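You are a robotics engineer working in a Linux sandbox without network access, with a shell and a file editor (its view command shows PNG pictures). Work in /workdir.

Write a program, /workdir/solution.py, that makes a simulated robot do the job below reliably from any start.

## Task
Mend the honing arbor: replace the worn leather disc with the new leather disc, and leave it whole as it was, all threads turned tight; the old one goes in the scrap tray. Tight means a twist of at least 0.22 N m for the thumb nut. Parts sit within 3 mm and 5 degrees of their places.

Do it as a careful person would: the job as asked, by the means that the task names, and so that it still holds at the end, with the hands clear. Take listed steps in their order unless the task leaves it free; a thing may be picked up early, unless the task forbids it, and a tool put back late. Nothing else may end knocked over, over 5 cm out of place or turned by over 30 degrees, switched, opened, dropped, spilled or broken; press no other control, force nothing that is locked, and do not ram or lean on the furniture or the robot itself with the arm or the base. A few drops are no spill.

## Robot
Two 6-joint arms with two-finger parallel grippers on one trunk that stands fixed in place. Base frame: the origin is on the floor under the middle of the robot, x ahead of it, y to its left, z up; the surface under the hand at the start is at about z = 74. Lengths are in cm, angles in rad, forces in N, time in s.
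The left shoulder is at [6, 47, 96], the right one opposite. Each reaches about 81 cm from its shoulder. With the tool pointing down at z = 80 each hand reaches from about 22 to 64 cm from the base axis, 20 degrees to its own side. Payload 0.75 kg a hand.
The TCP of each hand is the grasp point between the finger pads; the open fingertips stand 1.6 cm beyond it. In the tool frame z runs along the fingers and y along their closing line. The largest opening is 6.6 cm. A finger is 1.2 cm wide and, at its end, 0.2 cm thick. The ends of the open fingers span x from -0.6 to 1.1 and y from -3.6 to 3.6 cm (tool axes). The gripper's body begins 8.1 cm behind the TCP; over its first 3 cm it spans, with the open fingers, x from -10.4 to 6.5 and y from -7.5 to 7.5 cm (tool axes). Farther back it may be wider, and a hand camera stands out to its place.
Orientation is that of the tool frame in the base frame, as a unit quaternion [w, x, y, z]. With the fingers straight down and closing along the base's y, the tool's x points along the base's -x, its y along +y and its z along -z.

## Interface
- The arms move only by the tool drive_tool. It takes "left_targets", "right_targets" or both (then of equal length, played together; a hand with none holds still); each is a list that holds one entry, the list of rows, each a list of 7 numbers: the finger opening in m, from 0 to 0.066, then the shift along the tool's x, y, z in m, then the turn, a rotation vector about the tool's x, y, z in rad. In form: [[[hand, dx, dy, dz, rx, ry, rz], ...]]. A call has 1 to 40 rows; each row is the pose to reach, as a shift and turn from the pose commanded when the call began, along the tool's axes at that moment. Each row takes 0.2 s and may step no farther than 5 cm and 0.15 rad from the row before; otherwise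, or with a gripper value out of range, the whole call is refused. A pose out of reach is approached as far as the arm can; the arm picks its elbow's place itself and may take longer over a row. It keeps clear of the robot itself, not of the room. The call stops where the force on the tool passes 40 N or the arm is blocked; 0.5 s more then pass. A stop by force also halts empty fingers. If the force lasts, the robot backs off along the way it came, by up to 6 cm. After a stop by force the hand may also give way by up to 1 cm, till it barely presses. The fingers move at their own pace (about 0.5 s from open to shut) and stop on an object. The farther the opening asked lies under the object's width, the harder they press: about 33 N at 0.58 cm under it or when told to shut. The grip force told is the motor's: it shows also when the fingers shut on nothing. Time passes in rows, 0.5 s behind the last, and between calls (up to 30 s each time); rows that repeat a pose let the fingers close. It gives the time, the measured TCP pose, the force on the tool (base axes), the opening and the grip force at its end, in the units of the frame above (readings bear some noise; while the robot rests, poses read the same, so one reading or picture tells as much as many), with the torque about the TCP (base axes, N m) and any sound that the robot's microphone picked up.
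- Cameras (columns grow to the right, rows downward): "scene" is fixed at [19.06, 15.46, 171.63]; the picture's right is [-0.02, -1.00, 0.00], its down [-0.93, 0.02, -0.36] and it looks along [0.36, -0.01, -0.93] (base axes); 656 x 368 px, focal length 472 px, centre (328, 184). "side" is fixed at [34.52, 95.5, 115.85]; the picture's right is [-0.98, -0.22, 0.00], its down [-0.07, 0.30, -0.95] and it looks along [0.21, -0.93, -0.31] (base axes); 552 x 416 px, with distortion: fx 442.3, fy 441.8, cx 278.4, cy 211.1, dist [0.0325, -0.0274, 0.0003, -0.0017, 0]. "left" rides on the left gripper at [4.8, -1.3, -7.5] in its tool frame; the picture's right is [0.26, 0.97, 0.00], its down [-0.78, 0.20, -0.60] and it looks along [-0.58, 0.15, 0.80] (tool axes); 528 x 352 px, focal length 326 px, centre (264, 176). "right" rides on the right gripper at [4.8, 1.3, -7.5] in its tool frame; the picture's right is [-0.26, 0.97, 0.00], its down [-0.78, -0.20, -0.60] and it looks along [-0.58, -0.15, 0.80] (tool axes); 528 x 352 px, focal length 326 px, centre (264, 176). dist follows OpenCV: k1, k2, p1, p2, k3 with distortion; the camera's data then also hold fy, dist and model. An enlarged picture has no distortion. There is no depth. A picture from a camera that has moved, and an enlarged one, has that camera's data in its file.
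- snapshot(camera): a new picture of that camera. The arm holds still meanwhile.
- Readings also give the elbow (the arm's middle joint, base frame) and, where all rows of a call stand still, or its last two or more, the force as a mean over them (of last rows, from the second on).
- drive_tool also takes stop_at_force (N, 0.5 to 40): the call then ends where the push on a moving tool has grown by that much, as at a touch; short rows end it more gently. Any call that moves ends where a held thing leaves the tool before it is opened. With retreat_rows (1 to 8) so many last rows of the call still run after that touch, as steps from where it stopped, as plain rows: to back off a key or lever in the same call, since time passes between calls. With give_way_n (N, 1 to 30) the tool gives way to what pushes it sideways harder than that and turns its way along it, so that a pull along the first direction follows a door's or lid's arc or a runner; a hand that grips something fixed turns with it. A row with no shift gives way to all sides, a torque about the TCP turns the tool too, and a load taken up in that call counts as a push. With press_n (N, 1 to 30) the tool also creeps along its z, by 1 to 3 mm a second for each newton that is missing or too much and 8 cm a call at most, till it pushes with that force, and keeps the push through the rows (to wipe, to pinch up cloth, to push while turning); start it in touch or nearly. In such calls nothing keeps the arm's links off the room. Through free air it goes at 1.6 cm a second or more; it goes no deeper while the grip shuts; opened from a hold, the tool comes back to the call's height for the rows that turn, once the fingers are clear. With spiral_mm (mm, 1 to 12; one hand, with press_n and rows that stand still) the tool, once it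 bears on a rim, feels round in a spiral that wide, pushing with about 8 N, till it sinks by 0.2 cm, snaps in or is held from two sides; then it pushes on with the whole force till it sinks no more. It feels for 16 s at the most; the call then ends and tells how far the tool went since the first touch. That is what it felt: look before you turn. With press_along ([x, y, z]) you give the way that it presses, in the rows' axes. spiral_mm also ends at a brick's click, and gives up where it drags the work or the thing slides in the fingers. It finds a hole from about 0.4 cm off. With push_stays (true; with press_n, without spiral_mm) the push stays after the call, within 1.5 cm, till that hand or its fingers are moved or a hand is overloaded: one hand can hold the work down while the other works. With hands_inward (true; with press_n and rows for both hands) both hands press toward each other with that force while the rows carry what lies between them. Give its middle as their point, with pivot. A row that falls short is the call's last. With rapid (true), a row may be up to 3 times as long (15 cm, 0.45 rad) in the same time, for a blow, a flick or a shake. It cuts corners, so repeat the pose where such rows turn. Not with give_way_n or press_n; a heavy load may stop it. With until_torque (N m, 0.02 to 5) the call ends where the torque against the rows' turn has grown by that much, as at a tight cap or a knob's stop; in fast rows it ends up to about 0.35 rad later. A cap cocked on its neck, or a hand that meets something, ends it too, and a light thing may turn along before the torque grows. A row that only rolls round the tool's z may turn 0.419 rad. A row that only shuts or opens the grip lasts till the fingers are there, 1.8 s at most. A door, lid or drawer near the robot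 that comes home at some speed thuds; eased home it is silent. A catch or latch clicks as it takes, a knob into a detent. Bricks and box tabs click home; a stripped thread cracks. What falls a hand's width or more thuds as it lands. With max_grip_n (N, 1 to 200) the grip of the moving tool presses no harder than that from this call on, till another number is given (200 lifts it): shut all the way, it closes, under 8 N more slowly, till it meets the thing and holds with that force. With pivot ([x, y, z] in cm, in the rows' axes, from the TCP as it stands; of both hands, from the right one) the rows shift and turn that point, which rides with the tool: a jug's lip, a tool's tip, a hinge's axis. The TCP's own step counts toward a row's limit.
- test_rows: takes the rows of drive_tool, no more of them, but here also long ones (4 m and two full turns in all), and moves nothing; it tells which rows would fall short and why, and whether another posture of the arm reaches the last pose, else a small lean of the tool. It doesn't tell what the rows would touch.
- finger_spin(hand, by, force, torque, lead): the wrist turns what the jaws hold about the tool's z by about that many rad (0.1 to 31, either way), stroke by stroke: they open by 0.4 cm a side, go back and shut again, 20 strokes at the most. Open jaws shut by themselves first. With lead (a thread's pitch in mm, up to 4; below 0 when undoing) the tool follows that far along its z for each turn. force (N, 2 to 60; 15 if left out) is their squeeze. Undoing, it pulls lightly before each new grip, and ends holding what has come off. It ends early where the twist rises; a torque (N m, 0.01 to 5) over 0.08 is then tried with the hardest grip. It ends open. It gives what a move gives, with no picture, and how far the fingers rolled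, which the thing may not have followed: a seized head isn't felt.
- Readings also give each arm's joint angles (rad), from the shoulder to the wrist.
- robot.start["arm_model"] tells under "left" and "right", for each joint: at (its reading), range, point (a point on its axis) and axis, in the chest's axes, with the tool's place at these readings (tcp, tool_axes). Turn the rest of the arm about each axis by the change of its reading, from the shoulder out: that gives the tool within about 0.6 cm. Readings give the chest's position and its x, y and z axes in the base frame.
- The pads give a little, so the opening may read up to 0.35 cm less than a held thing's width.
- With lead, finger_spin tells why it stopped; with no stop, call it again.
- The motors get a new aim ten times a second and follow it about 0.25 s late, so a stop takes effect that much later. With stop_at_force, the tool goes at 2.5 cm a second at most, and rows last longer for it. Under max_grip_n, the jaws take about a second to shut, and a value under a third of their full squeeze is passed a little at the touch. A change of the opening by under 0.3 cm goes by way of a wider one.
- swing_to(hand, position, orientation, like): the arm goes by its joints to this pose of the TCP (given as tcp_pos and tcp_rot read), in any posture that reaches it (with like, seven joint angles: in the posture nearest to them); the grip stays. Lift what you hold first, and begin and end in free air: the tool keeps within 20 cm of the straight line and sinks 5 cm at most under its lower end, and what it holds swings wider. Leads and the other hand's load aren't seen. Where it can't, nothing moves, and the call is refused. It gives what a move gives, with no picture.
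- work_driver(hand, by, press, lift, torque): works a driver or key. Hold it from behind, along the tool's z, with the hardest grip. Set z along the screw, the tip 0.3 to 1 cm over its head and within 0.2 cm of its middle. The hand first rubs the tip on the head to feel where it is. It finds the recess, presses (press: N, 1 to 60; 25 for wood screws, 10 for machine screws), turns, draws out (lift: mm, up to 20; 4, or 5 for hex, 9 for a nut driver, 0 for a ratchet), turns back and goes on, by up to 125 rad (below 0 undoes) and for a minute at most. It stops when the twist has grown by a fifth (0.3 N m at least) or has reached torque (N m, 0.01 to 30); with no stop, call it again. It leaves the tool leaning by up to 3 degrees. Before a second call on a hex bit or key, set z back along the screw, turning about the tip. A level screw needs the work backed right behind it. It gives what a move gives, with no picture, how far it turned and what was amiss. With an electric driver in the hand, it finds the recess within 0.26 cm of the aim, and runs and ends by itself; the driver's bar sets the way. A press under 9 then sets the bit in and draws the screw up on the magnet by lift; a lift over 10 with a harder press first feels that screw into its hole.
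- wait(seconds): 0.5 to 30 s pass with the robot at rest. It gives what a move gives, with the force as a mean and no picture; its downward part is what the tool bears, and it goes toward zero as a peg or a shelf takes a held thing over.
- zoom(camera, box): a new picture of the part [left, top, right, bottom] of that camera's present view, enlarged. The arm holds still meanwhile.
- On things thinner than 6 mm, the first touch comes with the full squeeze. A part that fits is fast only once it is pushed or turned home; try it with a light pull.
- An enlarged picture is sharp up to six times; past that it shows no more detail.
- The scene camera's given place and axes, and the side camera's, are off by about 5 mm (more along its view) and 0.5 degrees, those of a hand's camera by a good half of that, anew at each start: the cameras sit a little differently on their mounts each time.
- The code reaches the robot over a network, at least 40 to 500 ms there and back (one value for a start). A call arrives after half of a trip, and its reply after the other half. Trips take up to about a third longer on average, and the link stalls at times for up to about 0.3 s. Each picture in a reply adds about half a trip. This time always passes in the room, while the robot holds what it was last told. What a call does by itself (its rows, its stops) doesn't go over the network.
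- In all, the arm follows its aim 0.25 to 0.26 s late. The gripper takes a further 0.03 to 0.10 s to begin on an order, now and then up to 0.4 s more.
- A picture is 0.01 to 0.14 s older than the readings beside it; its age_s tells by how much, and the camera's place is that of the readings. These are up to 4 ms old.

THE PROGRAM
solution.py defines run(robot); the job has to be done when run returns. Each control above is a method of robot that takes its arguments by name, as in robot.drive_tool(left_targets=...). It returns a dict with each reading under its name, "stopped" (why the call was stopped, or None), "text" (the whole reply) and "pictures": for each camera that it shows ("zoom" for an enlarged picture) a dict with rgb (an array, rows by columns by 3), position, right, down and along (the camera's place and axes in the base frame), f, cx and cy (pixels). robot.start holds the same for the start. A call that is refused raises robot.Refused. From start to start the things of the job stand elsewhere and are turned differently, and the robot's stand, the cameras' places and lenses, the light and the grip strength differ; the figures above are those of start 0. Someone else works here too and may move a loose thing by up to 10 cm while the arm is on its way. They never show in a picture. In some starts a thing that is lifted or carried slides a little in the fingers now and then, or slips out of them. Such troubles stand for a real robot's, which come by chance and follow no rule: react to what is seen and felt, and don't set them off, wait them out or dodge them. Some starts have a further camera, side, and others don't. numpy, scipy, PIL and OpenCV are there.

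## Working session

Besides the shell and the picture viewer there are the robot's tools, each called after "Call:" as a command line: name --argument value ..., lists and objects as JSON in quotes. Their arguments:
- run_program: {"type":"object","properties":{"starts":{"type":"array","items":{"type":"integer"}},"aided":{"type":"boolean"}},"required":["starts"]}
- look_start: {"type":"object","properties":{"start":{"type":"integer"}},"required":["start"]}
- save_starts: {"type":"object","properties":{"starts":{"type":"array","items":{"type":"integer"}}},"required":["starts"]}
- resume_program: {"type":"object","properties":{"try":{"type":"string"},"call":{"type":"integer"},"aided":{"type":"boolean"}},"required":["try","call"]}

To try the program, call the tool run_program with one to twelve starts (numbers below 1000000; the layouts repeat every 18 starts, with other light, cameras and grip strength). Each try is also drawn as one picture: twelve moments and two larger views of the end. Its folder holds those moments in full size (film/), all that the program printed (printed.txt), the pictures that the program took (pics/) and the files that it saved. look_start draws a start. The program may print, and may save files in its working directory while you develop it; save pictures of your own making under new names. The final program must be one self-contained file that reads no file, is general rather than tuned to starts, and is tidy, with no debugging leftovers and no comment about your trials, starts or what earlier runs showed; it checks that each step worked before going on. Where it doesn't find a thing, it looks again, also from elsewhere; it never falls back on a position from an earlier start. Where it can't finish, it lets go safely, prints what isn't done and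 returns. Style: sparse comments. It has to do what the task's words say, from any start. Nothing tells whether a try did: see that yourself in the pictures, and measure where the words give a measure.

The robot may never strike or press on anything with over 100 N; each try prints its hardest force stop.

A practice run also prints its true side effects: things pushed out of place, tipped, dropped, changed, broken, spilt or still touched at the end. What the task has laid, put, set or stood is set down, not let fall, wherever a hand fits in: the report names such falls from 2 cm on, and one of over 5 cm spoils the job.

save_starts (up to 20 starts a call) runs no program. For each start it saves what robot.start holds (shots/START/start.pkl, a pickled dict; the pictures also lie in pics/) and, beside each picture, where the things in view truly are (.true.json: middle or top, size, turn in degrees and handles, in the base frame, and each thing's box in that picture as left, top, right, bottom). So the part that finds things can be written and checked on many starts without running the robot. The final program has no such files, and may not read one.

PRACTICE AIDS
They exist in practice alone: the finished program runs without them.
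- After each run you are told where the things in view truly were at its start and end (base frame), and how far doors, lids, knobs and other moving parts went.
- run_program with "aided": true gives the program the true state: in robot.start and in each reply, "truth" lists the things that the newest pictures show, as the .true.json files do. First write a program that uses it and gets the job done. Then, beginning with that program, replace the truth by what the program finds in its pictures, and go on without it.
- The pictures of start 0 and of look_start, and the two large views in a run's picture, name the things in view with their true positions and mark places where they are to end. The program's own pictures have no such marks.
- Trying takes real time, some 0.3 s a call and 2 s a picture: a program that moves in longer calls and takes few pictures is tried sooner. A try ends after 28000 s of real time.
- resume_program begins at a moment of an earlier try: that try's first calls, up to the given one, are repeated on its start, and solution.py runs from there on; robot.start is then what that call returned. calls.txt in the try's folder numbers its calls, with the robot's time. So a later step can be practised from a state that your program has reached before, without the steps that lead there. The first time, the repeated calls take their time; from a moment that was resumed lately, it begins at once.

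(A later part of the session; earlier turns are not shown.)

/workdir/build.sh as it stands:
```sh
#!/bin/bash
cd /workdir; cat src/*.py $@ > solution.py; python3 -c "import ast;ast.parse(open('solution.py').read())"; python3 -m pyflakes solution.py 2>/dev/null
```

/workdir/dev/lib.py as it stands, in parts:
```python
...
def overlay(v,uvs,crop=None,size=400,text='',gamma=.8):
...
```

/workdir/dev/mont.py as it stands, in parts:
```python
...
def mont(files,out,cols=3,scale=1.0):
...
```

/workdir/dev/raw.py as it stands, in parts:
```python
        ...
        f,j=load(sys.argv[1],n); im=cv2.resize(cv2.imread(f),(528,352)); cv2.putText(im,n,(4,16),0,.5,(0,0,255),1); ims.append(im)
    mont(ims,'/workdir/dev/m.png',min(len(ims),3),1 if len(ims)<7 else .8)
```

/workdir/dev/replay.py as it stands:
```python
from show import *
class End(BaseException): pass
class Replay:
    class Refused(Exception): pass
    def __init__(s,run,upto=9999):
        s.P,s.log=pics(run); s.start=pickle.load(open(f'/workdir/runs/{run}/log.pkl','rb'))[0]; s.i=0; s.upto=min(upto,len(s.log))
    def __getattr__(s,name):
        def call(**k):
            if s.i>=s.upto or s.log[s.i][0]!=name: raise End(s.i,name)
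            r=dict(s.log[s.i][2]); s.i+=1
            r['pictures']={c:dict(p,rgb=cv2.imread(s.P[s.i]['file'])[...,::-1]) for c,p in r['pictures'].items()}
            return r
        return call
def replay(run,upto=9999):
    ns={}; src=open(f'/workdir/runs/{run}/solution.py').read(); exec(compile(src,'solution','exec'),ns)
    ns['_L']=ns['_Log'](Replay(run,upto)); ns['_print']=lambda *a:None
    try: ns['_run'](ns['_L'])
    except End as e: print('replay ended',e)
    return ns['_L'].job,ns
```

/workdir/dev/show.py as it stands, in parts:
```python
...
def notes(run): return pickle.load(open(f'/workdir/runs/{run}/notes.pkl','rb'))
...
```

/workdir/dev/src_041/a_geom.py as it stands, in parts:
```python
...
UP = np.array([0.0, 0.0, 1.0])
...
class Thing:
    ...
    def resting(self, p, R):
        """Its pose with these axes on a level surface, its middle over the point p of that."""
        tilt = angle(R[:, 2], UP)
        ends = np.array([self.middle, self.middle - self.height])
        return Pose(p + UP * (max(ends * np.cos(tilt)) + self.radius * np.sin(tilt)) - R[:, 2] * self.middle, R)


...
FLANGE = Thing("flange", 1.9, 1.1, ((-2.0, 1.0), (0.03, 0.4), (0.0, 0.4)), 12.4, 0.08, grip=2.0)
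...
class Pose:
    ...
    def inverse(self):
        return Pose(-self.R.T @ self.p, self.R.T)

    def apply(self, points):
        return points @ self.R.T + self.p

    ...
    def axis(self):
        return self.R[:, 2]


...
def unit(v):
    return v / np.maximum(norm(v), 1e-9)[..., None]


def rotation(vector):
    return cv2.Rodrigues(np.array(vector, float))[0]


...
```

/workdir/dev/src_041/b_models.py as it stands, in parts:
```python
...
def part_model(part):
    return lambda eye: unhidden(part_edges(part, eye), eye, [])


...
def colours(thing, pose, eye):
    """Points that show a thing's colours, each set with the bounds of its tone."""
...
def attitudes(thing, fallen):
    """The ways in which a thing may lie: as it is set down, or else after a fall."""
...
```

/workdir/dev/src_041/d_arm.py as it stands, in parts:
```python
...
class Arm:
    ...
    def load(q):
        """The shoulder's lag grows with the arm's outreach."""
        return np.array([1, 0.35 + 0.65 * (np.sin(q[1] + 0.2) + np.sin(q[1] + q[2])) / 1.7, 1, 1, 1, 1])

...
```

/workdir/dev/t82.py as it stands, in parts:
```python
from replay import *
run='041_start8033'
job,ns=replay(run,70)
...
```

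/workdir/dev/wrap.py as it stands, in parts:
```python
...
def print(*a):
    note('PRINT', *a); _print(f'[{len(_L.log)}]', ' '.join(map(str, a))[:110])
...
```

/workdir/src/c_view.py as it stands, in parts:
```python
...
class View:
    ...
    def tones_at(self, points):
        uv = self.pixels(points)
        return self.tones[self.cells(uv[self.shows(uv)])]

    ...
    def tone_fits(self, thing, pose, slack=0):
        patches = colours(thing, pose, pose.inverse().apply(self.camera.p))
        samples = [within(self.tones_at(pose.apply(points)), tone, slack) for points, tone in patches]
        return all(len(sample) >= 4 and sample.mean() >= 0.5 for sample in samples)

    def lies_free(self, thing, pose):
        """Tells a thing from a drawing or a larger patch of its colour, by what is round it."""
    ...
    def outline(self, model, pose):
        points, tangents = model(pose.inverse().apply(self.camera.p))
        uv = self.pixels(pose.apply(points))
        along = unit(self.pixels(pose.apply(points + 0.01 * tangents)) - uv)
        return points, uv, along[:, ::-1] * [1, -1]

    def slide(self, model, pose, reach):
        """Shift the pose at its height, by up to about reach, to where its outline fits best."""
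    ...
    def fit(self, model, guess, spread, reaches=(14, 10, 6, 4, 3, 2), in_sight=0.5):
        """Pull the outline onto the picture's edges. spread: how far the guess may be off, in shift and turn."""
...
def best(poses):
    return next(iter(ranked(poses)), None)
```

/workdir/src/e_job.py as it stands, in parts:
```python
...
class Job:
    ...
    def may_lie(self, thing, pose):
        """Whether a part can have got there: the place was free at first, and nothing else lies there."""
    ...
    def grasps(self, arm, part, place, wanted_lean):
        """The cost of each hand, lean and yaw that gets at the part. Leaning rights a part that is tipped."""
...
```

View /workdir/runs/043_start8033/pics/118_left.png

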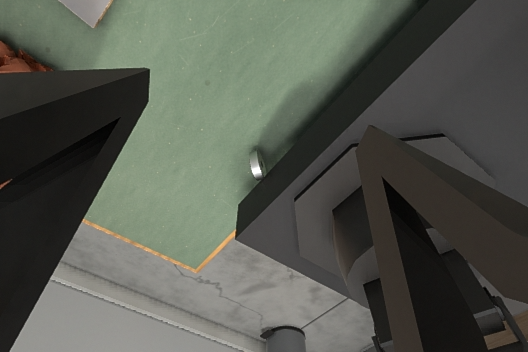

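```bash
cd /workdir/dev; cat > t85.py <<'E'
from replay import *
import json
job,ns=replay('041_start8033',70)
N=notes('043_start8033')
globals().update({k:v for k,v in ns.items() if k not in('print','run')})
np.set_printoptions(precision=2,suppress=True,linewidth=200)
n=[n for n in N if n['n']==94][0]
v=View(dict(right=[1,0,0],down=[0,1,0],along=[0,0,1],position=[0,0,0],f=json.load(open('/workdir/runs/043_start8033/pics/118_left.json')).get('f',job.overviews[0].f),cx=264,cy=176,rgb=cv2.imread('/workdir/runs/043_start8033/pics/118_left.png')[...,::-1]))
v.f,v.centre=job.overviews[0].f,job.overviews[0].centre
v.camera=Pose(*n['cam']); v.clear=np.unpackbits(n['clear'])[:v.clear.size].reshape(v.clear.shape)
model=part_model(FLANGE); res=[]
for R in attitudes(FLANGE,True):
    g=v.slide(model,FLANGE.resting(np.array([20,55,74.]),R),3.5)
    f=v.fit(model,v.slide(model,g,1),[2,2,1,.2,.2,.2],(8,6,4,3,2),1); res.append(f)
    print(f'{g.score:.2f} {f.score:.2f}',f.apply(UP*.55),f.axis,f'face {abs(f.axis@unit(v.camera.p-f.p)):.2f}',v.tone_fits(FLANGE,f),v.lies_free(FLANGE,f),job.may_lie(FLANGE,f))
f=best(res); c=job.grasps(job.arms[0],FLANGE,f,0); print(len(c),[(k[1:],round(c[k],1)) for k in sorted(c,key=c.get)[:4]])
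for pts,t in colours(FLANGE,f,f.inverse().apply(v.camera.p)): print(v.tones_at(f.apply(pts)),t)
mont([overlay(v,[v.outline(model,f)[1]],2.5,400,'x')],'/workdir/dev/m.png',1,1)
for a in range(0,180,15):
    place=FLANGE.resting(np.array([18.9,54.3,74.]),rotation(UP*np.radians(a))@rotation([0,np.pi/2,0])); c=job.grasps(job.arms[0],FLANGE,place,0); print(a,len(c),[(np.round(k[1:],2).tolist(),round(float(c[k]),1)) for k in sorted(c,key=c.get)[:2]])
E
python3 t85.py
```

```text
replay ended (70, 'snapshot')
0.51 0.49 [19.78 55.69 75.18] [-0.   -0.46  0.89] face 0.96 False True True
0.48 0.49 [19.53 55.64 75.05] [ 0.33 -0.29  0.9 ] face 0.98 False True True
0.50 0.60 [19.54 55.34 75.36] [ 0.56 -0.01  0.83] face 0.87 False True True
0.50 0.57 [19.73 55.95 75.26] [0.47 0.43 0.77] face 0.58 False True True
0.40 0.47 [19.82 56.71 75.12] [0.08 0.53 0.85] face 0.47 True True True
0.38 0.45 [18.87 55.61 75.65] [-0.38  0.26  0.89] face 0.50 True True True
0.47 0.65 [19.4  55.47 75.45] [-0.52 -0.1   0.85] face 0.61 False True True
0.53 0.70 [19.69 55.55 75.31] [-0.32 -0.46  0.83] face 0.82 False True True
0.42 0.48 [19.97 56.73 75.55] [-0.15 -0.99  0.  ] face 0.46 True True True
0.38 0.68 [19.63 55.08 75.21] [ 0.14 -0.99  0.04] face 0.54 True True True
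0.37 0.45 [19.54 56.99 75.99] [ 0.55 -0.83 -0.06] face 0.54 True True True
0.42 0.67 [18.9  55.56 75.91] [ 0.87 -0.47  0.13] face 0.62 True False True
0.44 0.58 [19.19 55.42 75.65] [ 0.96 -0.28 -0.06] face 0.39 True True True
0.45 0.74 [19.03 58.21 75.77] [ 0.98 -0.07 -0.18] face 0.20 True False True
0.55 0.56 [18.98 58.23 76.05] [0.94 0.32 0.08] face 0.20 True False True
0.61 0.87 [20.45 55.64 76.01] [0.71 0.69 0.13] face 0.01 True True True
0.70 0.88 [20.45 55.64 76.02] [0.71 0.69 0.13] face 0.01 True True True
0.54 0.61 [20.14 55.91 76.02] [0.43 0.9  0.08] face 0.23 True True True
12 [((np.float64(-0.7), np.float64(0.0)), np.float64(9.2)), ((np.float64(-0.7), np.float64(-0.5)), np.float64(9.5)), ((np.float64(-0.7), np.float64(0.5)), np.float64(9.5)), ((np.float64(-0.7), np.float64(-1.0)), np.float64(9.7))]
[[ 0.25  0.11  0.17]
 [ 0.38  0.12  0.17]
 [ 0.38  0.12  0.17]
 [ 0.51  0.12  0.17]
 [ 0.52  0.12  0.17]
 [ 0.48  0.12  0.17]
 [ 0.32  0.11  0.16]
 [ 0.13  0.11  0.14]
 [ 0.04  0.1   0.11]
 [-0.1   0.06  0.06]
 [-0.17  0.03  0.03]
 [-0.26  0.    0.01]
 [-0.4  -0.02 -0.01]
 [-0.46 -0.02 -0.01]
 [-0.46 -0.02 -0.01]
 [-0.45 -0.02 -0.01]] [[-2.3   1.  ]
 [-0.09  0.4 ]
 [-0.05  0.4 ]]
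0 14 [([-0.7, 0.0], 8.0), ([-0.7, -0.5], 8.3)]
15 12 [([-0.7, 0.0], 7.9), ([-0.7, -0.5], 8.1)]
30 14 [([-0.7, 0.0], 9.4), ([-0.7, -0.5], 9.6)]
45 0 []
60 0 []
75 0 []
90 0 []
105 0 []
120 0 []
135 0 []
150 14 [([-0.7, 0.0], 10.3), ([-0.7, -0.5], 10.5)]
165 12 [([-0.7, 0.0], 8.4), ([-0.7, -0.5], 8.6)]
```

View /workdir/dev/m.png

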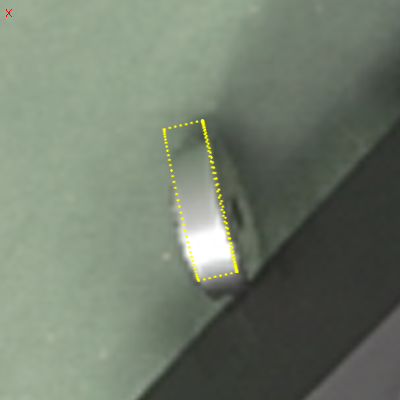

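```bash
cd /workdir; ./build.sh; python3 dev/lint.py; rm -rf dev/src_044; cp -r src dev/src_044; wc -l solution.py; grep -nE 'truth|open\(|pickle|import ' solution.py; grep -n '#' solution.py; awk 'length>120' solution.py | wc -l; python3 -c "print([s%18 for s in (9000,9101,9202,9303,9404,9505,9606,9707,9808,9909,10010,10111)])"; md5sum solution.py
```

```text
unused run 1481
unused __matmul__ 90
1482 solution.py
2:from collections import namedtuple
3:from contextlib import suppress
4:from copy import copy
5:from dataclasses import dataclass
6:from functools import cached_property, partial
7:from itertools import product
9:import cv2
10:import numpy as np
11:from scipy.spatial.transform import Rotation
23:# Corners of the hand in its own frame: fingers, rail, camera, the block behind, wrist and, last, the pads.
167:# ---- Outlines. A model maps the eye's place to the visible edge points and their tangents.
306:# ---- Pictures
531:# ---- Arms
540:    # A joint comes to rest behind its aim, by about this much going down and going up.
845:# ---- The job
894:    # -- Going about
949:    # -- Looking
1088:    # -- Handling
1153:            del self.places[part]  # a doubtful sighting gets one try
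1239:    # -- At the spindle
1339:        # Small moves are unsure near full stretch; leaning the hand keeps the elbow bent.
1395:            # The nut sinks only a little, so first feel the height at which it rests on the tip.
1445:    # -- The scrap
0
[0, 11, 4, 15, 8, 1, 12, 5, 16, 9, 2, 13]
3a7d723d5500bd5fdcb1d4a1b5743ee2  solution.py
```

Call:
run_program --starts '[9000,9101,9202,9303,9404,9505,9606,9707,9808,9909,10010,10111]'

```text
start 9000: the program ran to its end; ended at 522 s after 259 calls; force stops 0; side effects: none; picture: runs/044_start9000/film.png
truly, at the start (base frame, cm): arbor foot middle [48.3, 21.4, 81.5], turned -91.0 degrees; reeded disc middle [48.3, 21.4, 80.1], turned -91.0 degrees; brass spacer middle [48.3, 21.4, 81.8], turned -91.0 degrees; leather disc middle [44.0, 42.8, 75.6], turned 67.0 degrees; felt disc middle [48.3, 21.4, 85.5], turned -91.0 degrees; flange middle [48.3, 21.4, 86.9], turned -91.0 degrees; thumb nut middle [48.3, 21.4, 88.4], turned -91.0 degrees; worn leather disc middle [48.3, 21.4, 83.6], turned -91.0 degrees; scrap tray top [49.1, -1.3, 74.4], turned -104.0 degrees; scrap tray middle [49.1, -1.3, 75.7], turned -104.0 degrees; disc board middle [56.2, 45.5, 74.4], turned -83.0 degrees
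truly, at the end (base frame, cm): arbor foot middle [48.3, 21.5, 81.5], turned -90.0 degrees; reeded disc middle [48.3, 21.5, 80.1], turned -90.0 degrees; brass spacer middle [48.3, 21.5, 81.8], turned -90.0 degrees; leather disc middle [48.2, 21.6, 83.6], turned 103.0 degrees; felt disc middle [48.2, 21.6, 85.5], turned -91.0 degrees; flange middle [48.3, 21.6, 86.9], turned -63.0 degrees; thumb nut middle [48.3, 21.5, 88.4], turned 40.0 degrees; worn leather disc middle [48.8, -0.8, 75.4], turned -132.0 degrees; scrap tray top [49.1, -1.3, 74.4], turned -104.0 degrees; disc board middle [56.2, 45.5, 74.4], turned -83.0 degrees; orange t-shirt middle [54.1, 67.7, 78.3], its own corners (two of the hem, then the upper outer ends) [[55.0, 58.3, 74.4], [52.4, 68.7, 74.2], [66.9, 59.7, 75.1], [47.5, 61.2, 74.1]], the middle of its top edge [57.4, 78.7, 74.4], 12% lying open

start 9101: the program ran to its end; ended at 634 s after 323 calls; force stops 0; side effects: none; picture: runs/044_start9101/film.png
truly, at the start (base frame, cm): arbor foot middle [57.1, 18.8, 81.5], turned -53.0 degrees; reeded disc middle [57.1, 18.8, 80.1], turned -53.0 degrees; brass spacer middle [57.1, 18.8, 81.8], turned -53.0 degrees; leather disc middle [42.2, 48.6, 75.9], turned 64.0 degrees; felt disc middle [57.1, 18.8, 85.5], turned -53.0 degrees; flange middle [57.1, 18.8, 86.9], turned -53.0 degrees; thumb nut middle [57.1, 18.8, 88.4], turned -53.0 degrees; worn leather disc middle [57.1, 18.8, 83.6], turned -53.0 degrees; scrap tray top [49.2, -2.5, 74.4], turned -92.0 degrees; scrap tray middle [49.2, -2.5, 75.7], turned -92.0 degrees; disc board middle [51.4, 46.6, 74.4], turned -90.0 degrees
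truly, at the end (base frame, cm): arbor foot middle [57.0, 18.9, 81.5], turned -53.0 degrees; reeded disc middle [57.0, 18.9, 80.1], turned -53.0 degrees; brass spacer middle [57.0, 18.9, 81.8], turned -53.0 degrees; leather disc middle [57.0, 18.9, 83.6], turned 33.0 degrees; felt disc middle [57.0, 18.9, 85.5], turned -52.0 degrees; flange middle [57.1, 18.9, 86.9], turned -48.0 degrees; thumb nut middle [57.0, 18.9, 88.4], turned 93.0 degrees; worn leather disc middle [48.9, -2.5, 75.4], turned -101.0 degrees; scrap tray top [49.2, -2.5, 74.4], turned -92.0 degrees; disc board middle [51.4, 46.6, 74.4], turned -90.0 degrees
Trouble: the left arm stopped in row 9 (left hand): the held thing left the tool; the commanded pose is now the measured one
Trouble: the flange is not between the fingers
Trouble: the left arm stopped in row 12 (left hand): the held thing left the tool; the commanded pose is now the measured one

start 9202: the program ran to its end; ended at 556 s after 266 calls; force stops 0; side effects: none; picture: runs/044_start9202/film.png
truly, at the start (base frame, cm): arbor foot middle [45.6, 12.1, 81.5], turned -76.0 degrees; reeded disc middle [45.6, 12.1, 80.1], turned -76.0 degrees; brass spacer middle [45.6, 12.1, 81.8], turned -76.0 degrees; leather disc middle [57.5, 28.8, 75.9], turned 151.0 degrees; felt disc middle [45.6, 12.1, 85.5], turned -76.0 degrees; flange middle [45.6, 12.1, 86.9], turned -76.0 degrees; thumb nut middle [45.6, 12.1, 88.4], turned -76.0 degrees; worn leather disc middle [45.6, 12.1, 83.6], turned -76.0 degrees; scrap tray top [54.8, -8.6, 74.4], turned -89.0 degrees; scrap tray middle [54.8, -8.6, 75.7], turned -89.0 degrees
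truly, at the end (base frame, cm): arbor foot middle [45.6, 12.2, 81.5], turned -75.0 degrees; reeded disc middle [45.6, 12.1, 80.1], turned -75.0 degrees; brass spacer middle [45.6, 12.1, 81.8], turned -76.0 degrees; leather disc middle [45.6, 12.2, 83.6], turned 128.0 degrees; felt disc middle [45.5, 12.1, 85.5], turned -76.0 degrees; flange middle [45.6, 12.2, 86.9], turned -106.0 degrees; thumb nut middle [45.6, 12.2, 88.4], turned 61.0 degrees; worn leather disc middle [54.9, -8.6, 75.4], turned -115.0 degrees; scrap tray top [54.8, -8.6, 74.4], turned -89.0 degrees; disc board middle [59.9, 36.7, 74.4], turned -114.0 degrees; orange t-shirt middle [54.1, 62.7, 78.3], its own corners (two of the hem, then the upper outer ends) [[55.0, 53.3, 74.4], [52.4, 63.7, 74.2], [66.9, 54.7, 75.1], [47.5, 56.2, 74.1]], the middle of its top edge [57.4, 73.7, 74.4], 12% lying open

start 9303: the program ran to its end; ended at 559 s after 322 calls; force stops 0; side effects: none; picture: runs/044_start9303/film.png
truly, at the start (base frame, cm): arbor foot middle [49.7, 11.8, 81.5], turned -79.0 degrees; reeded disc middle [49.7, 11.8, 80.1], turned -79.0 degrees; brass spacer middle [49.7, 11.8, 81.8], turned -79.0 degrees; leather disc middle [48.2, 32.0, 75.7], turned -101.0 degrees; felt disc middle [49.7, 11.8, 85.5], turned -79.0 degrees; flange middle [49.7, 11.8, 86.9], turned -79.0 degrees; thumb nut middle [49.7, 11.8, 88.4], turned -79.0 degrees; worn leather disc middle [49.7, 11.8, 83.6], turned -79.0 degrees; scrap tray top [54.6, -8.2, 74.4], turned -96.0 degrees; scrap tray middle [54.6, -8.2, 75.7], turned -96.0 degrees
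truly, at the end (base frame, cm): arbor foot middle [49.7, 11.8, 81.5], turned -79.0 degrees; reeded disc middle [49.7, 11.8, 80.1], turned -79.0 degrees; brass spacer middle [49.7, 11.8, 81.8], turned -79.0 degrees; leather disc middle [49.7, 11.8, 83.6], turned -121.0 degrees; felt disc middle [49.7, 11.8, 85.5], turned -81.0 degrees; flange middle [49.7, 11.8, 86.9], turned -112.0 degrees; thumb nut middle [49.7, 11.8, 88.4], turned 66.0 degrees; worn leather disc middle [54.4, -8.4, 75.4], turned -124.0 degrees; scrap tray top [54.6, -8.2, 74.4], turned -96.0 degrees; disc board middle [58.6, 43.4, 74.4], turned -86.0 degrees; orange t-shirt middle [54.1, 67.7, 78.3], its own corners (two of the hem, then the upper outer ends) [[55.0, 58.3, 74.4], [52.4, 68.7, 74.2], [66.9, 59.7, 75.1], [47.5, 61.2, 74.1]], the middle of its top edge [57.4, 78.7, 74.4], 12% lying open
Trouble: the left arm stopped in row 9 (left hand): the held thing left the tool; the commanded pose is now the measured one

start 9404: the program ran to its end; ended at 475 s after 262 calls; force stops 0; side effects: none; picture: runs/044_start9404/film.png
truly, at the start (base frame, cm): arbor foot middle [44.0, 14.7, 81.5], turned -91.0 degrees; reeded disc middle [44.0, 14.7, 80.1], turned -91.0 degrees; brass spacer middle [44.0, 14.7, 81.8], turned -91.0 degrees; leather disc middle [40.7, 31.6, 75.8], turned 48.0 degrees; felt disc middle [44.0, 14.7, 85.5], turned -91.0 degrees; flange middle [44.0, 14.7, 86.9], turned -91.0 degrees; thumb nut middle [44.0, 14.7, 88.4], turned -91.0 degrees; worn leather disc middle [44.0, 14.7, 83.6], turned -91.0 degrees; scrap tray top [50.9, -12.1, 74.4], turned -87.0 degrees; scrap tray middle [50.9, -12.1, 75.7], turned -87.0 degrees; disc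 board middle [52.3, 36.2, 74.4], turned -89.0 degrees
truly, at the end (base frame, cm): arbor foot middle [43.9, 14.8, 81.5], turned -91.0 degrees; reeded disc middle [44.0, 14.8, 80.1], turned -91.0 degrees; brass spacer middle [44.0, 14.8, 81.8], turned -91.0 degrees; leather disc middle [43.9, 14.8, 83.6], turned 33.0 degrees; felt disc middle [43.9, 14.7, 85.5], turned -88.0 degrees; flange middle [44.0, 14.8, 86.9], turned -88.0 degrees; thumb nut middle [43.9, 14.8, 88.4], turned 33.0 degrees; worn leather disc middle [50.8, -11.9, 75.4], turned -133.0 degrees; scrap tray top [50.9, -12.1, 74.4], turned -87.0 degrees; disc board middle [52.3, 36.2, 74.4], turned -89.0 degrees; orange t-shirt middle [49.1, 62.7, 78.3], its own corners (two of the hem, then the upper outer ends) [[50.0, 53.3, 74.4], [47.4, 63.7, 74.2], [61.9, 54.7, 75.1], [42.5, 56.2, 74.1]], the middle of its top edge [52.4, 73.7, 74.4], 12% lying open; scrap tray middle [50.9, -12.1, 75.7], turned -87.0 degrees

start 9505: the program ran to its end; ended at 578 s after 288 calls; force stops 0; side effects: none; picture: runs/044_start9505/film.png
truly, at the start (base frame, cm): arbor foot middle [43.4, 12.3, 81.5], turned -61.0 degrees; reeded disc middle [43.4, 12.3, 80.1], turned -61.0 degrees; brass spacer middle [43.4, 12.3, 81.8], turned -61.0 degrees; leather disc middle [54.0, 40.4, 75.9], turned -34.0 degrees; felt disc middle [43.4, 12.3, 85.5], turned -61.0 degrees; flange middle [43.4, 12.3, 86.9], turned -61.0 degrees; thumb nut middle [43.4, 12.3, 88.4], turned -61.0 degrees; worn leather disc middle [43.4, 12.3, 83.6], turned -61.0 degrees; scrap tray top [49.9, -13.3, 74.4], turned -95.0 degrees; scrap tray middle [49.9, -13.3, 75.7], turned -95.0 degrees; disc board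 middle [53.3, 38.5, 74.4], turned -87.0 degrees
truly, at the end (base frame, cm): arbor foot middle [43.4, 12.3, 81.5], turned -61.0 degrees; reeded disc middle [43.4, 12.3, 80.1], turned -61.0 degrees; brass spacer middle [43.4, 12.3, 81.8], turned -61.0 degrees; leather disc middle [43.4, 12.3, 83.6], turned -69.0 degrees; felt disc middle [43.4, 12.3, 85.5], turned -89.0 degrees; flange middle [43.4, 12.3, 86.9], turned -27.0 degrees; thumb nut middle [43.4, 12.3, 88.4], turned 64.0 degrees; worn leather disc middle [50.1, -13.1, 75.4], turned -156.0 degrees; scrap tray top [49.9, -13.3, 74.4], turned -95.0 degrees; disc board middle [53.3, 38.5, 74.4], turned -87.0 degrees; orange t-shirt middle [49.1, 62.7, 78.3], its own corners (two of the hem, then the upper outer ends) [[50.0, 53.3, 74.4], [47.4, 63.7, 74.2], [61.9, 54.7, 75.1], [42.5, 56.2, 74.1]], the middle of its top edge [52.4, 73.7, 74.4], 12% lying open; scrap tray middle [49.9, -13.3, 75.7], turned -95.0 degrees

start 9606: the program ran to its end; ended at 619 s after 281 calls; force stops 0; side effects: none; picture: runs/044_start9606/film.png
truly, at the start (base frame, cm): arbor foot middle [42.2, 6.4, 81.5], turned -150.0 degrees; reeded disc middle [42.2, 6.4, 80.1], turned -150.0 degrees; brass spacer middle [42.2, 6.4, 81.8], turned -150.0 degrees; leather disc middle [42.1, 36.4, 75.9], turned 44.0 degrees; felt disc middle [42.2, 6.4, 85.5], turned -150.0 degrees; flange middle [42.2, 6.4, 86.9], turned -150.0 degrees; thumb nut middle [42.2, 6.4, 88.4], turned -150.0 degrees; worn leather disc middle [42.2, 6.4, 83.6], turned -150.0 degrees; scrap tray top [50.2, -16.1, 74.4], turned -83.0 degrees; scrap tray middle [50.2, -16.1, 75.7], turned -83.0 degrees; disc board middle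 [51.9, 31.6, 74.4], turned -96.0 degrees
truly, at the end (base frame, cm): arbor foot middle [42.2, 6.4, 81.5], turned -149.0 degrees; reeded disc middle [42.2, 6.4, 80.1], turned -149.0 degrees; brass spacer middle [42.2, 6.4, 81.8], turned -149.0 degrees; leather disc middle [42.3, 6.4, 83.6], turned 38.0 degrees; felt disc middle [42.2, 6.4, 85.5], turned -120.0 degrees; flange middle [42.2, 6.4, 86.9], turned -149.0 degrees; thumb nut middle [42.2, 6.4, 88.4], turned -53.0 degrees; worn leather disc middle [50.3, -16.3, 75.4], turned 112.0 degrees; scrap tray top [50.2, -16.1, 74.4], turned -83.0 degrees; orange t-shirt middle [49.1, 57.7, 78.3], its own corners (two of the hem, then the upper outer ends) [[50.0, 48.3, 74.4], [47.4, 58.7, 74.2], [61.9, 49.7, 75.1], [42.5, 51.2, 74.1]], the middle of its top edge [52.4, 68.7, 74.4], 12% lying open; disc board middle [51.9, 31.6, 74.4], turned -96.0 degrees; scrap tray middle [50.2, -16.1, 75.7], turned -83.0 degrees

start 9707: the program ran to its end; ended at 501 s after 252 calls; force stops 0; side effects: none; picture: runs/044_start9707/film.png
truly, at the start (base frame, cm): arbor foot middle [46.9, 15.9, 81.5], turned -104.0 degrees; reeded disc middle [46.9, 15.9, 80.1], turned -104.0 degrees; brass spacer middle [46.9, 15.9, 81.8], turned -104.0 degrees; leather disc middle [50.5, 42.3, 75.9], turned 42.0 degrees; felt disc middle [46.9, 15.9, 85.5], turned -104.0 degrees; flange middle [46.9, 15.9, 86.9], turned -104.0 degrees; thumb nut middle [46.9, 15.9, 88.4], turned -104.0 degrees; worn leather disc middle [46.9, 15.9, 83.6], turned -104.0 degrees; scrap tray top [50.1, -9.4, 74.4], turned -77.0 degrees; disc board middle [51.5, 40.3, 74.4], turned -97.0 degrees; scrap tray middle [50.1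, -9.4, 75.7], turned -77.0 degrees
truly, at the end (base frame, cm): arbor foot middle [46.9, 16.0, 81.5], turned -104.0 degrees; reeded disc middle [46.9, 16.0, 80.1], turned -104.0 degrees; brass spacer middle [46.9, 16.0, 81.8], turned -104.0 degrees; leather disc middle [46.9, 16.0, 83.6], turned 11.0 degrees; felt disc middle [46.9, 16.0, 85.5], turned -106.0 degrees; flange middle [46.9, 16.0, 86.9], turned -107.0 degrees; thumb nut middle [46.9, 16.0, 88.4], turned 39.0 degrees; worn leather disc middle [50.3, -9.4, 75.4], turned -147.0 degrees; scrap tray top [50.1, -9.4, 74.4], turned -77.0 degrees; disc board middle [51.5, 40.3, 74.4], turned -97.0 degrees; orange t-shirt middle [49.1, 67.7, 78.3], its own corners (two of the hem, then the upper outer ends) [[50.0, 58.3, 74.4], [47.4, 68.7, 74.2], [61.9, 59.7, 75.1], [42.5, 61.2, 74.1]], the middle of its top edge [52.4, 78.7, 74.4], 12% lying open

start 9808: the program ran to its end; ended at 493 s after 270 calls; force stops 0; side effects: none; picture: runs/044_start9808/film.png
truly, at the start (base frame, cm): arbor foot middle [44.5, 7.2, 81.5], turned -61.0 degrees; reeded disc middle [44.5, 7.2, 80.1], turned -61.0 degrees; brass spacer middle [44.5, 7.2, 81.8], turned -61.0 degrees; leather disc middle [41.3, 35.6, 75.8], turned -160.0 degrees; felt disc middle [44.5, 7.2, 85.5], turned -61.0 degrees; flange middle [44.5, 7.2, 86.9], turned -61.0 degrees; thumb nut middle [44.5, 7.2, 88.4], turned -61.0 degrees; worn leather disc middle [44.5, 7.2, 83.6], turned -61.0 degrees; scrap tray top [50.9, -13.6, 74.4], turned -90.0 degrees; disc board middle [52.3, 39.2, 74.4], turned -85.0 degrees; scrap tray middle [50.9, -13.6, 75.7], turned -90.0 degrees
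truly, at the end (base frame, cm): arbor foot middle [44.5, 7.3, 81.5], turned -60.0 degrees; reeded disc middle [44.5, 7.3, 80.1], turned -60.0 degrees; brass spacer middle [44.5, 7.3, 81.8], turned -60.0 degrees; leather disc middle [44.5, 7.3, 83.6], turned -156.0 degrees; felt disc middle [44.5, 7.4, 85.5], turned -117.0 degrees; flange middle [44.5, 7.4, 86.9], turned -60.0 degrees; thumb nut middle [44.5, 7.3, 88.4], turned 88.0 degrees; worn leather disc middle [51.1, -13.4, 75.4], turned -158.0 degrees; scrap tray top [50.9, -13.6, 74.4], turned -90.0 degrees; disc board middle [52.3, 39.2, 74.4], turned -85.0 degrees; orange t-shirt middle [49.1, 62.7, 78.3], its own corners (two of the hem, then the upper outer ends) [[50.0, 53.3, 74.4], [47.4, 63.7, 74.2], [61.9, 54.7, 75.1], [42.5, 56.2, 74.1]], the middle of its top edge [52.4, 73.7, 74.4], 12% lying open; scrap tray middle [50.9, -13.6, 75.7], turned -90.0 degrees

start 9909: the program ran to its end; ended at 708 s after 294 calls; force stops 0; side effects: none; picture: runs/044_start9909/film.png
truly, at the start (base frame, cm): arbor foot middle [47.4, 4.5, 81.5], turned -60.0 degrees; reeded disc middle [47.4, 4.5, 80.1], turned -60.0 degrees; brass spacer middle [47.4, 4.5, 81.8], turned -60.0 degrees; leather disc middle [47.5, 35.6, 75.9], turned 117.0 degrees; felt disc middle [47.4, 4.5, 85.5], turned -60.0 degrees; flange middle [47.4, 4.5, 86.9], turned -60.0 degrees; thumb nut middle [47.4, 4.5, 88.4], turned -60.0 degrees; worn leather disc middle [47.4, 4.5, 83.6], turned -60.0 degrees; scrap tray top [54.4, -18.7, 74.4], turned -83.0 degrees; scrap tray middle [54.4, -18.7, 75.7], turned -83.0 degrees; disc board middle [56.5, 31.0, 74.4], turned -90.0 degrees
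truly, at the end (base frame, cm): arbor foot middle [47.4, 4.8, 81.5], turned -59.0 degrees; reeded disc middle [47.4, 4.8, 80.1], turned -59.0 degrees; brass spacer middle [47.4, 4.8, 81.8], turned -59.0 degrees; leather disc middle [47.4, 4.8, 83.6], turned 58.0 degrees; felt disc middle [47.4, 4.8, 85.5], turned -61.0 degrees; flange middle [47.4, 4.8, 86.9], turned -62.0 degrees; thumb nut middle [47.4, 4.8, 88.4], turned -25.0 degrees; worn leather disc middle [54.4, -18.7, 75.4], turned -107.0 degrees; scrap tray top [54.4, -18.7, 74.4], turned -83.0 degrees; orange t-shirt middle [54.1, 57.7, 78.3], its own corners (two of the hem, then the upper outer ends) [[55.0, 48.3, 74.4], [52.4, 58.7, 74.2], [66.9, 49.7, 75.1], [47.5, 51.2, 74.1]], the middle of its top edge [57.4, 68.7, 74.4], 12% lying open; disc board middle [56.5, 31.0, 74.4], turned -90.0 degrees; scrap tray middle [54.4, -18.7, 75.7], turned -83.0 degrees

start 10010: the program ran to its end; ended at 511 s after 279 calls; force stops 0; side effects: none; picture: runs/044_start10010/film.png
truly, at the start (base frame, cm): arbor foot middle [44.7, 21.6, 81.5], turned -89.0 degrees; reeded disc middle [44.7, 21.6, 80.1], turned -89.0 degrees; brass spacer middle [44.7, 21.6, 81.8], turned -89.0 degrees; leather disc middle [59.1, 15.9, 75.0], turned 6.0 degrees; felt disc middle [44.7, 21.6, 85.5], turned -89.0 degrees; flange middle [44.7, 21.6, 86.9], turned -89.0 degrees; thumb nut middle [44.7, 21.6, 88.4], turned -89.0 degrees; worn leather disc middle [44.7, 21.6, 83.6], turned -89.0 degrees; scrap tray top [55.1, -3.4, 74.4], turned -121.0 degrees
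truly, at the end (base frame, cm): arbor foot middle [44.4, 21.5, 81.5], turned -92.0 degrees; reeded disc middle [44.4, 21.5, 80.1], turned -92.0 degrees; brass spacer middle [44.4, 21.5, 81.8], turned -92.0 degrees; leather disc middle [44.4, 21.5, 83.6], turned 33.0 degrees; felt disc middle [44.4, 21.4, 85.5], turned -81.0 degrees; flange middle [44.3, 21.5, 86.9], turned -82.0 degrees; thumb nut middle [44.4, 21.5, 88.4], turned 6.0 degrees; worn leather disc middle [55.3, -2.9, 75.4], turned -158.0 degrees; scrap tray top [55.1, -3.4, 74.4], turned -121.0 degrees; disc board middle [59.9, 42.0, 74.4], turned -84.0 degrees; orange t-shirt middle [54.1, 67.7, 78.3], its own corners (two of the hem, then the upper outer ends) [[55.0, 58.3, 74.4], [52.4, 68.7, 74.2], [66.9, 59.7, 75.1], [47.5, 61.2, 74.1]], the middle of its top edge [57.4, 78.7, 74.4], 12% lying open

start 10111: the program ran to its end; ended at 496 s after 258 calls; force stops 0; side effects: none; picture: runs/044_start10111/film.png
truly, at the start (base frame, cm): arbor foot middle [43.8, 6.6, 81.5], turned -47.0 degrees; reeded disc middle [43.8, 6.6, 80.1], turned -47.0 degrees; brass spacer middle [43.8, 6.6, 81.8], turned -47.0 degrees; leather disc middle [40.6, 39.7, 75.8], turned -46.0 degrees; felt disc middle [43.8, 6.6, 85.5], turned -47.0 degrees; flange middle [43.8, 6.6, 86.9], turned -47.0 degrees; thumb nut middle [43.8, 6.6, 88.4], turned -47.0 degrees; worn leather disc middle [43.8, 6.6, 83.6], turned -47.0 degrees; scrap tray top [49.0, -14.0, 74.4], turned -90.0 degrees; scrap tray middle [49.0, -14.0, 75.7], turned -90.0 degrees
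truly, at the end (base frame, cm): arbor foot middle [43.7, 6.7, 81.5], turned -47.0 degrees; reeded disc middle [43.7, 6.7, 80.1], turned -47.0 degrees; brass spacer middle [43.7, 6.7, 81.8], turned -47.0 degrees; leather disc middle [43.7, 6.7, 83.6], turned -125.0 degrees; felt disc middle [43.7, 6.7, 85.5], turned -47.0 degrees; flange middle [43.7, 6.7, 86.9], turned -47.0 degrees; thumb nut middle [43.7, 6.7, 88.4], turned 86.0 degrees; worn leather disc middle [49.2, -14.2, 75.4], turned -146.0 degrees; scrap tray top [49.0, -14.0, 74.4], turned -90.0 degrees; disc board middle [52.2, 40.7, 74.4], turned -90.0 degrees; orange t-shirt middle [49.1, 62.7, 78.3], its own corners (two of the hem, then the upper outer ends) [[50.0, 53.3, 74.4], [47.4, 63.7, 74.2], [61.9, 54.7, 75.1], [42.5, 56.2, 74.1]], the middle of its top edge [52.4, 73.7, 74.4], 12% lying open; scrap tray middle [49.0, -14.0, 75.7], turned -90.0 degrees
```

View /workdir/runs/044_start9101/film.png

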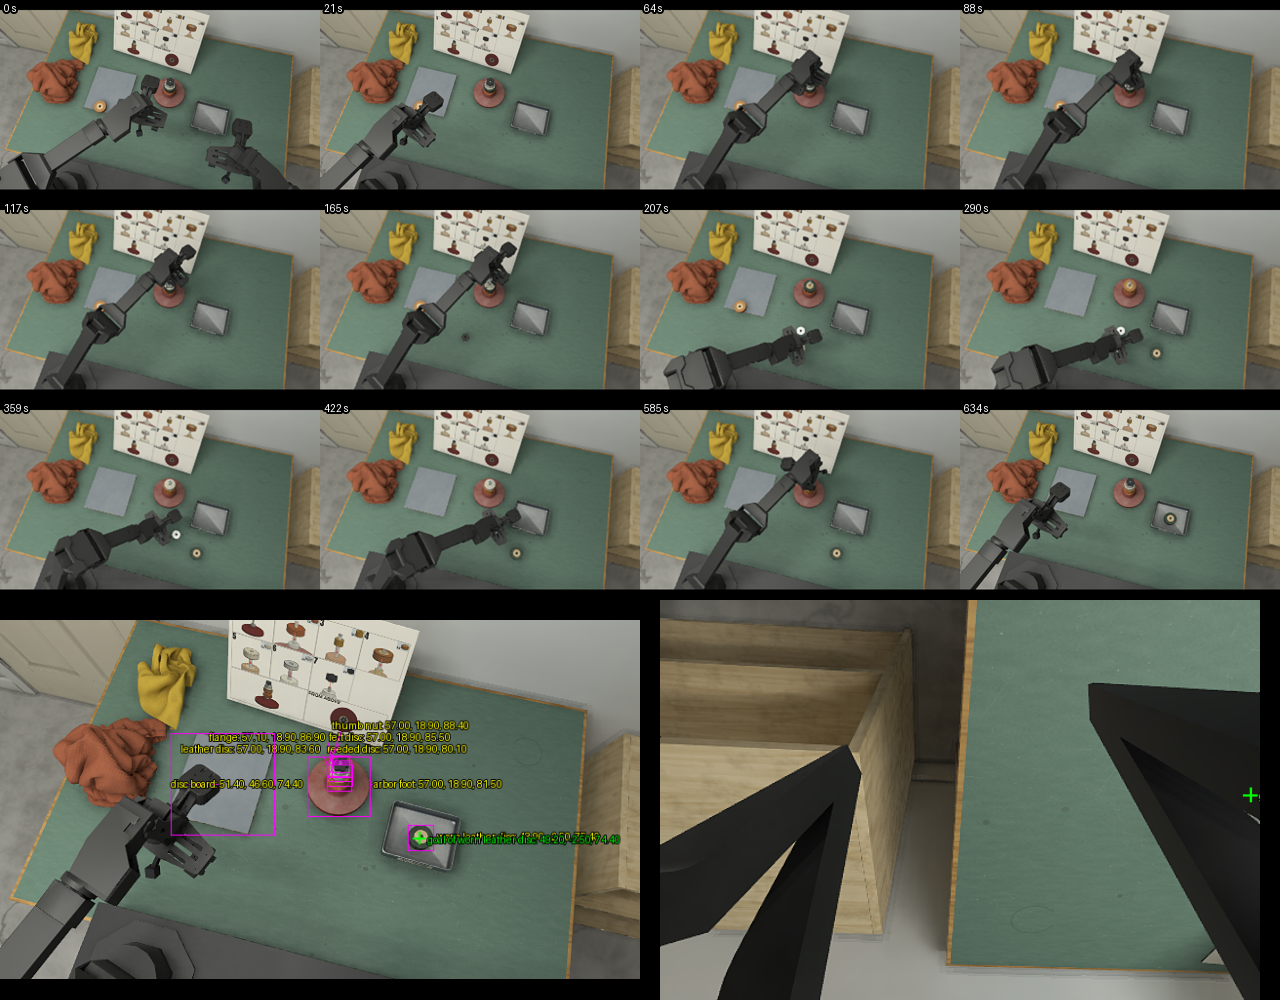

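```bash
cd /workdir; md5sum solution.py runs/044_start*/solution.py | awk '{print $1}' | sort | uniq -c; grep -c . runs/044_start*/printed.txt; grep -l "Not done" runs/044_start*/printed.txt; for r in runs/041_* runs/042_*; do grep ' turn ' $r/notes.txt | tail -1 | sed "s|^|$r |"; done
```

```text
     13 3a7d723d5500bd5fdcb1d4a1b5743ee2
runs/044_start10010/printed.txt:0
runs/044_start10111/printed.txt:0
runs/044_start9000/printed.txt:0
runs/044_start9101/printed.txt:3
runs/044_start9202/printed.txt:0
runs/044_start9303/printed.txt:1
runs/044_start9404/printed.txt:0
runs/044_start9505/printed.txt:0
runs/044_start9606/printed.txt:0
runs/044_start9707/printed.txt:0
runs/044_start9808/printed.txt:0
runs/044_start9909/printed.txt:0
runs/041_start7003 [235 516s] turn False -1.548 rise 0.000 twist 0.413 w 3.280
runs/041_start7106 [288 513s] turn False -2.121 rise 0.000 twist 0.449 w 3.300
runs/041_start7209 [256 555s] turn False 0.838 rise 0.000 twist 0.433 w 3.300
runs/041_start7312 [307 541s] turn False -1.356 rise 0.000 twist 0.403 w 3.270
runs/041_start7415 [301 646s] turn False 1.670 rise 0.000 twist 0.414 w 3.270
runs/041_start7518 [227 531s] turn False -1.250 rise 0.000 twist 0.463 w 3.310
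runs/041_start7621 [281 508s] turn False -1.686 rise 0.000 twist 0.474 w 3.280
runs/041_start7724 [246 487s] turn False -1.941 rise 0.000 twist 0.442 w 3.260
runs/041_start7827 [242 440s] turn False -2.344 rise 0.000 twist 0.480 w 3.270
runs/041_start7930 [271 489s] turn False -2.283 rise 0.000 twist 0.460 w 3.280
runs/041_start8033 [48 104s] turn False 0.009 rise 0.900 twist -0.017 w 3.290
runs/041_start8136 [220 397s] turn False -2.318 rise 0.000 twist 0.425 w 3.270
runs/042_start8033 [306 593s] turn False -2.494 rise 0.000 twist 0.464 w 3.290
```

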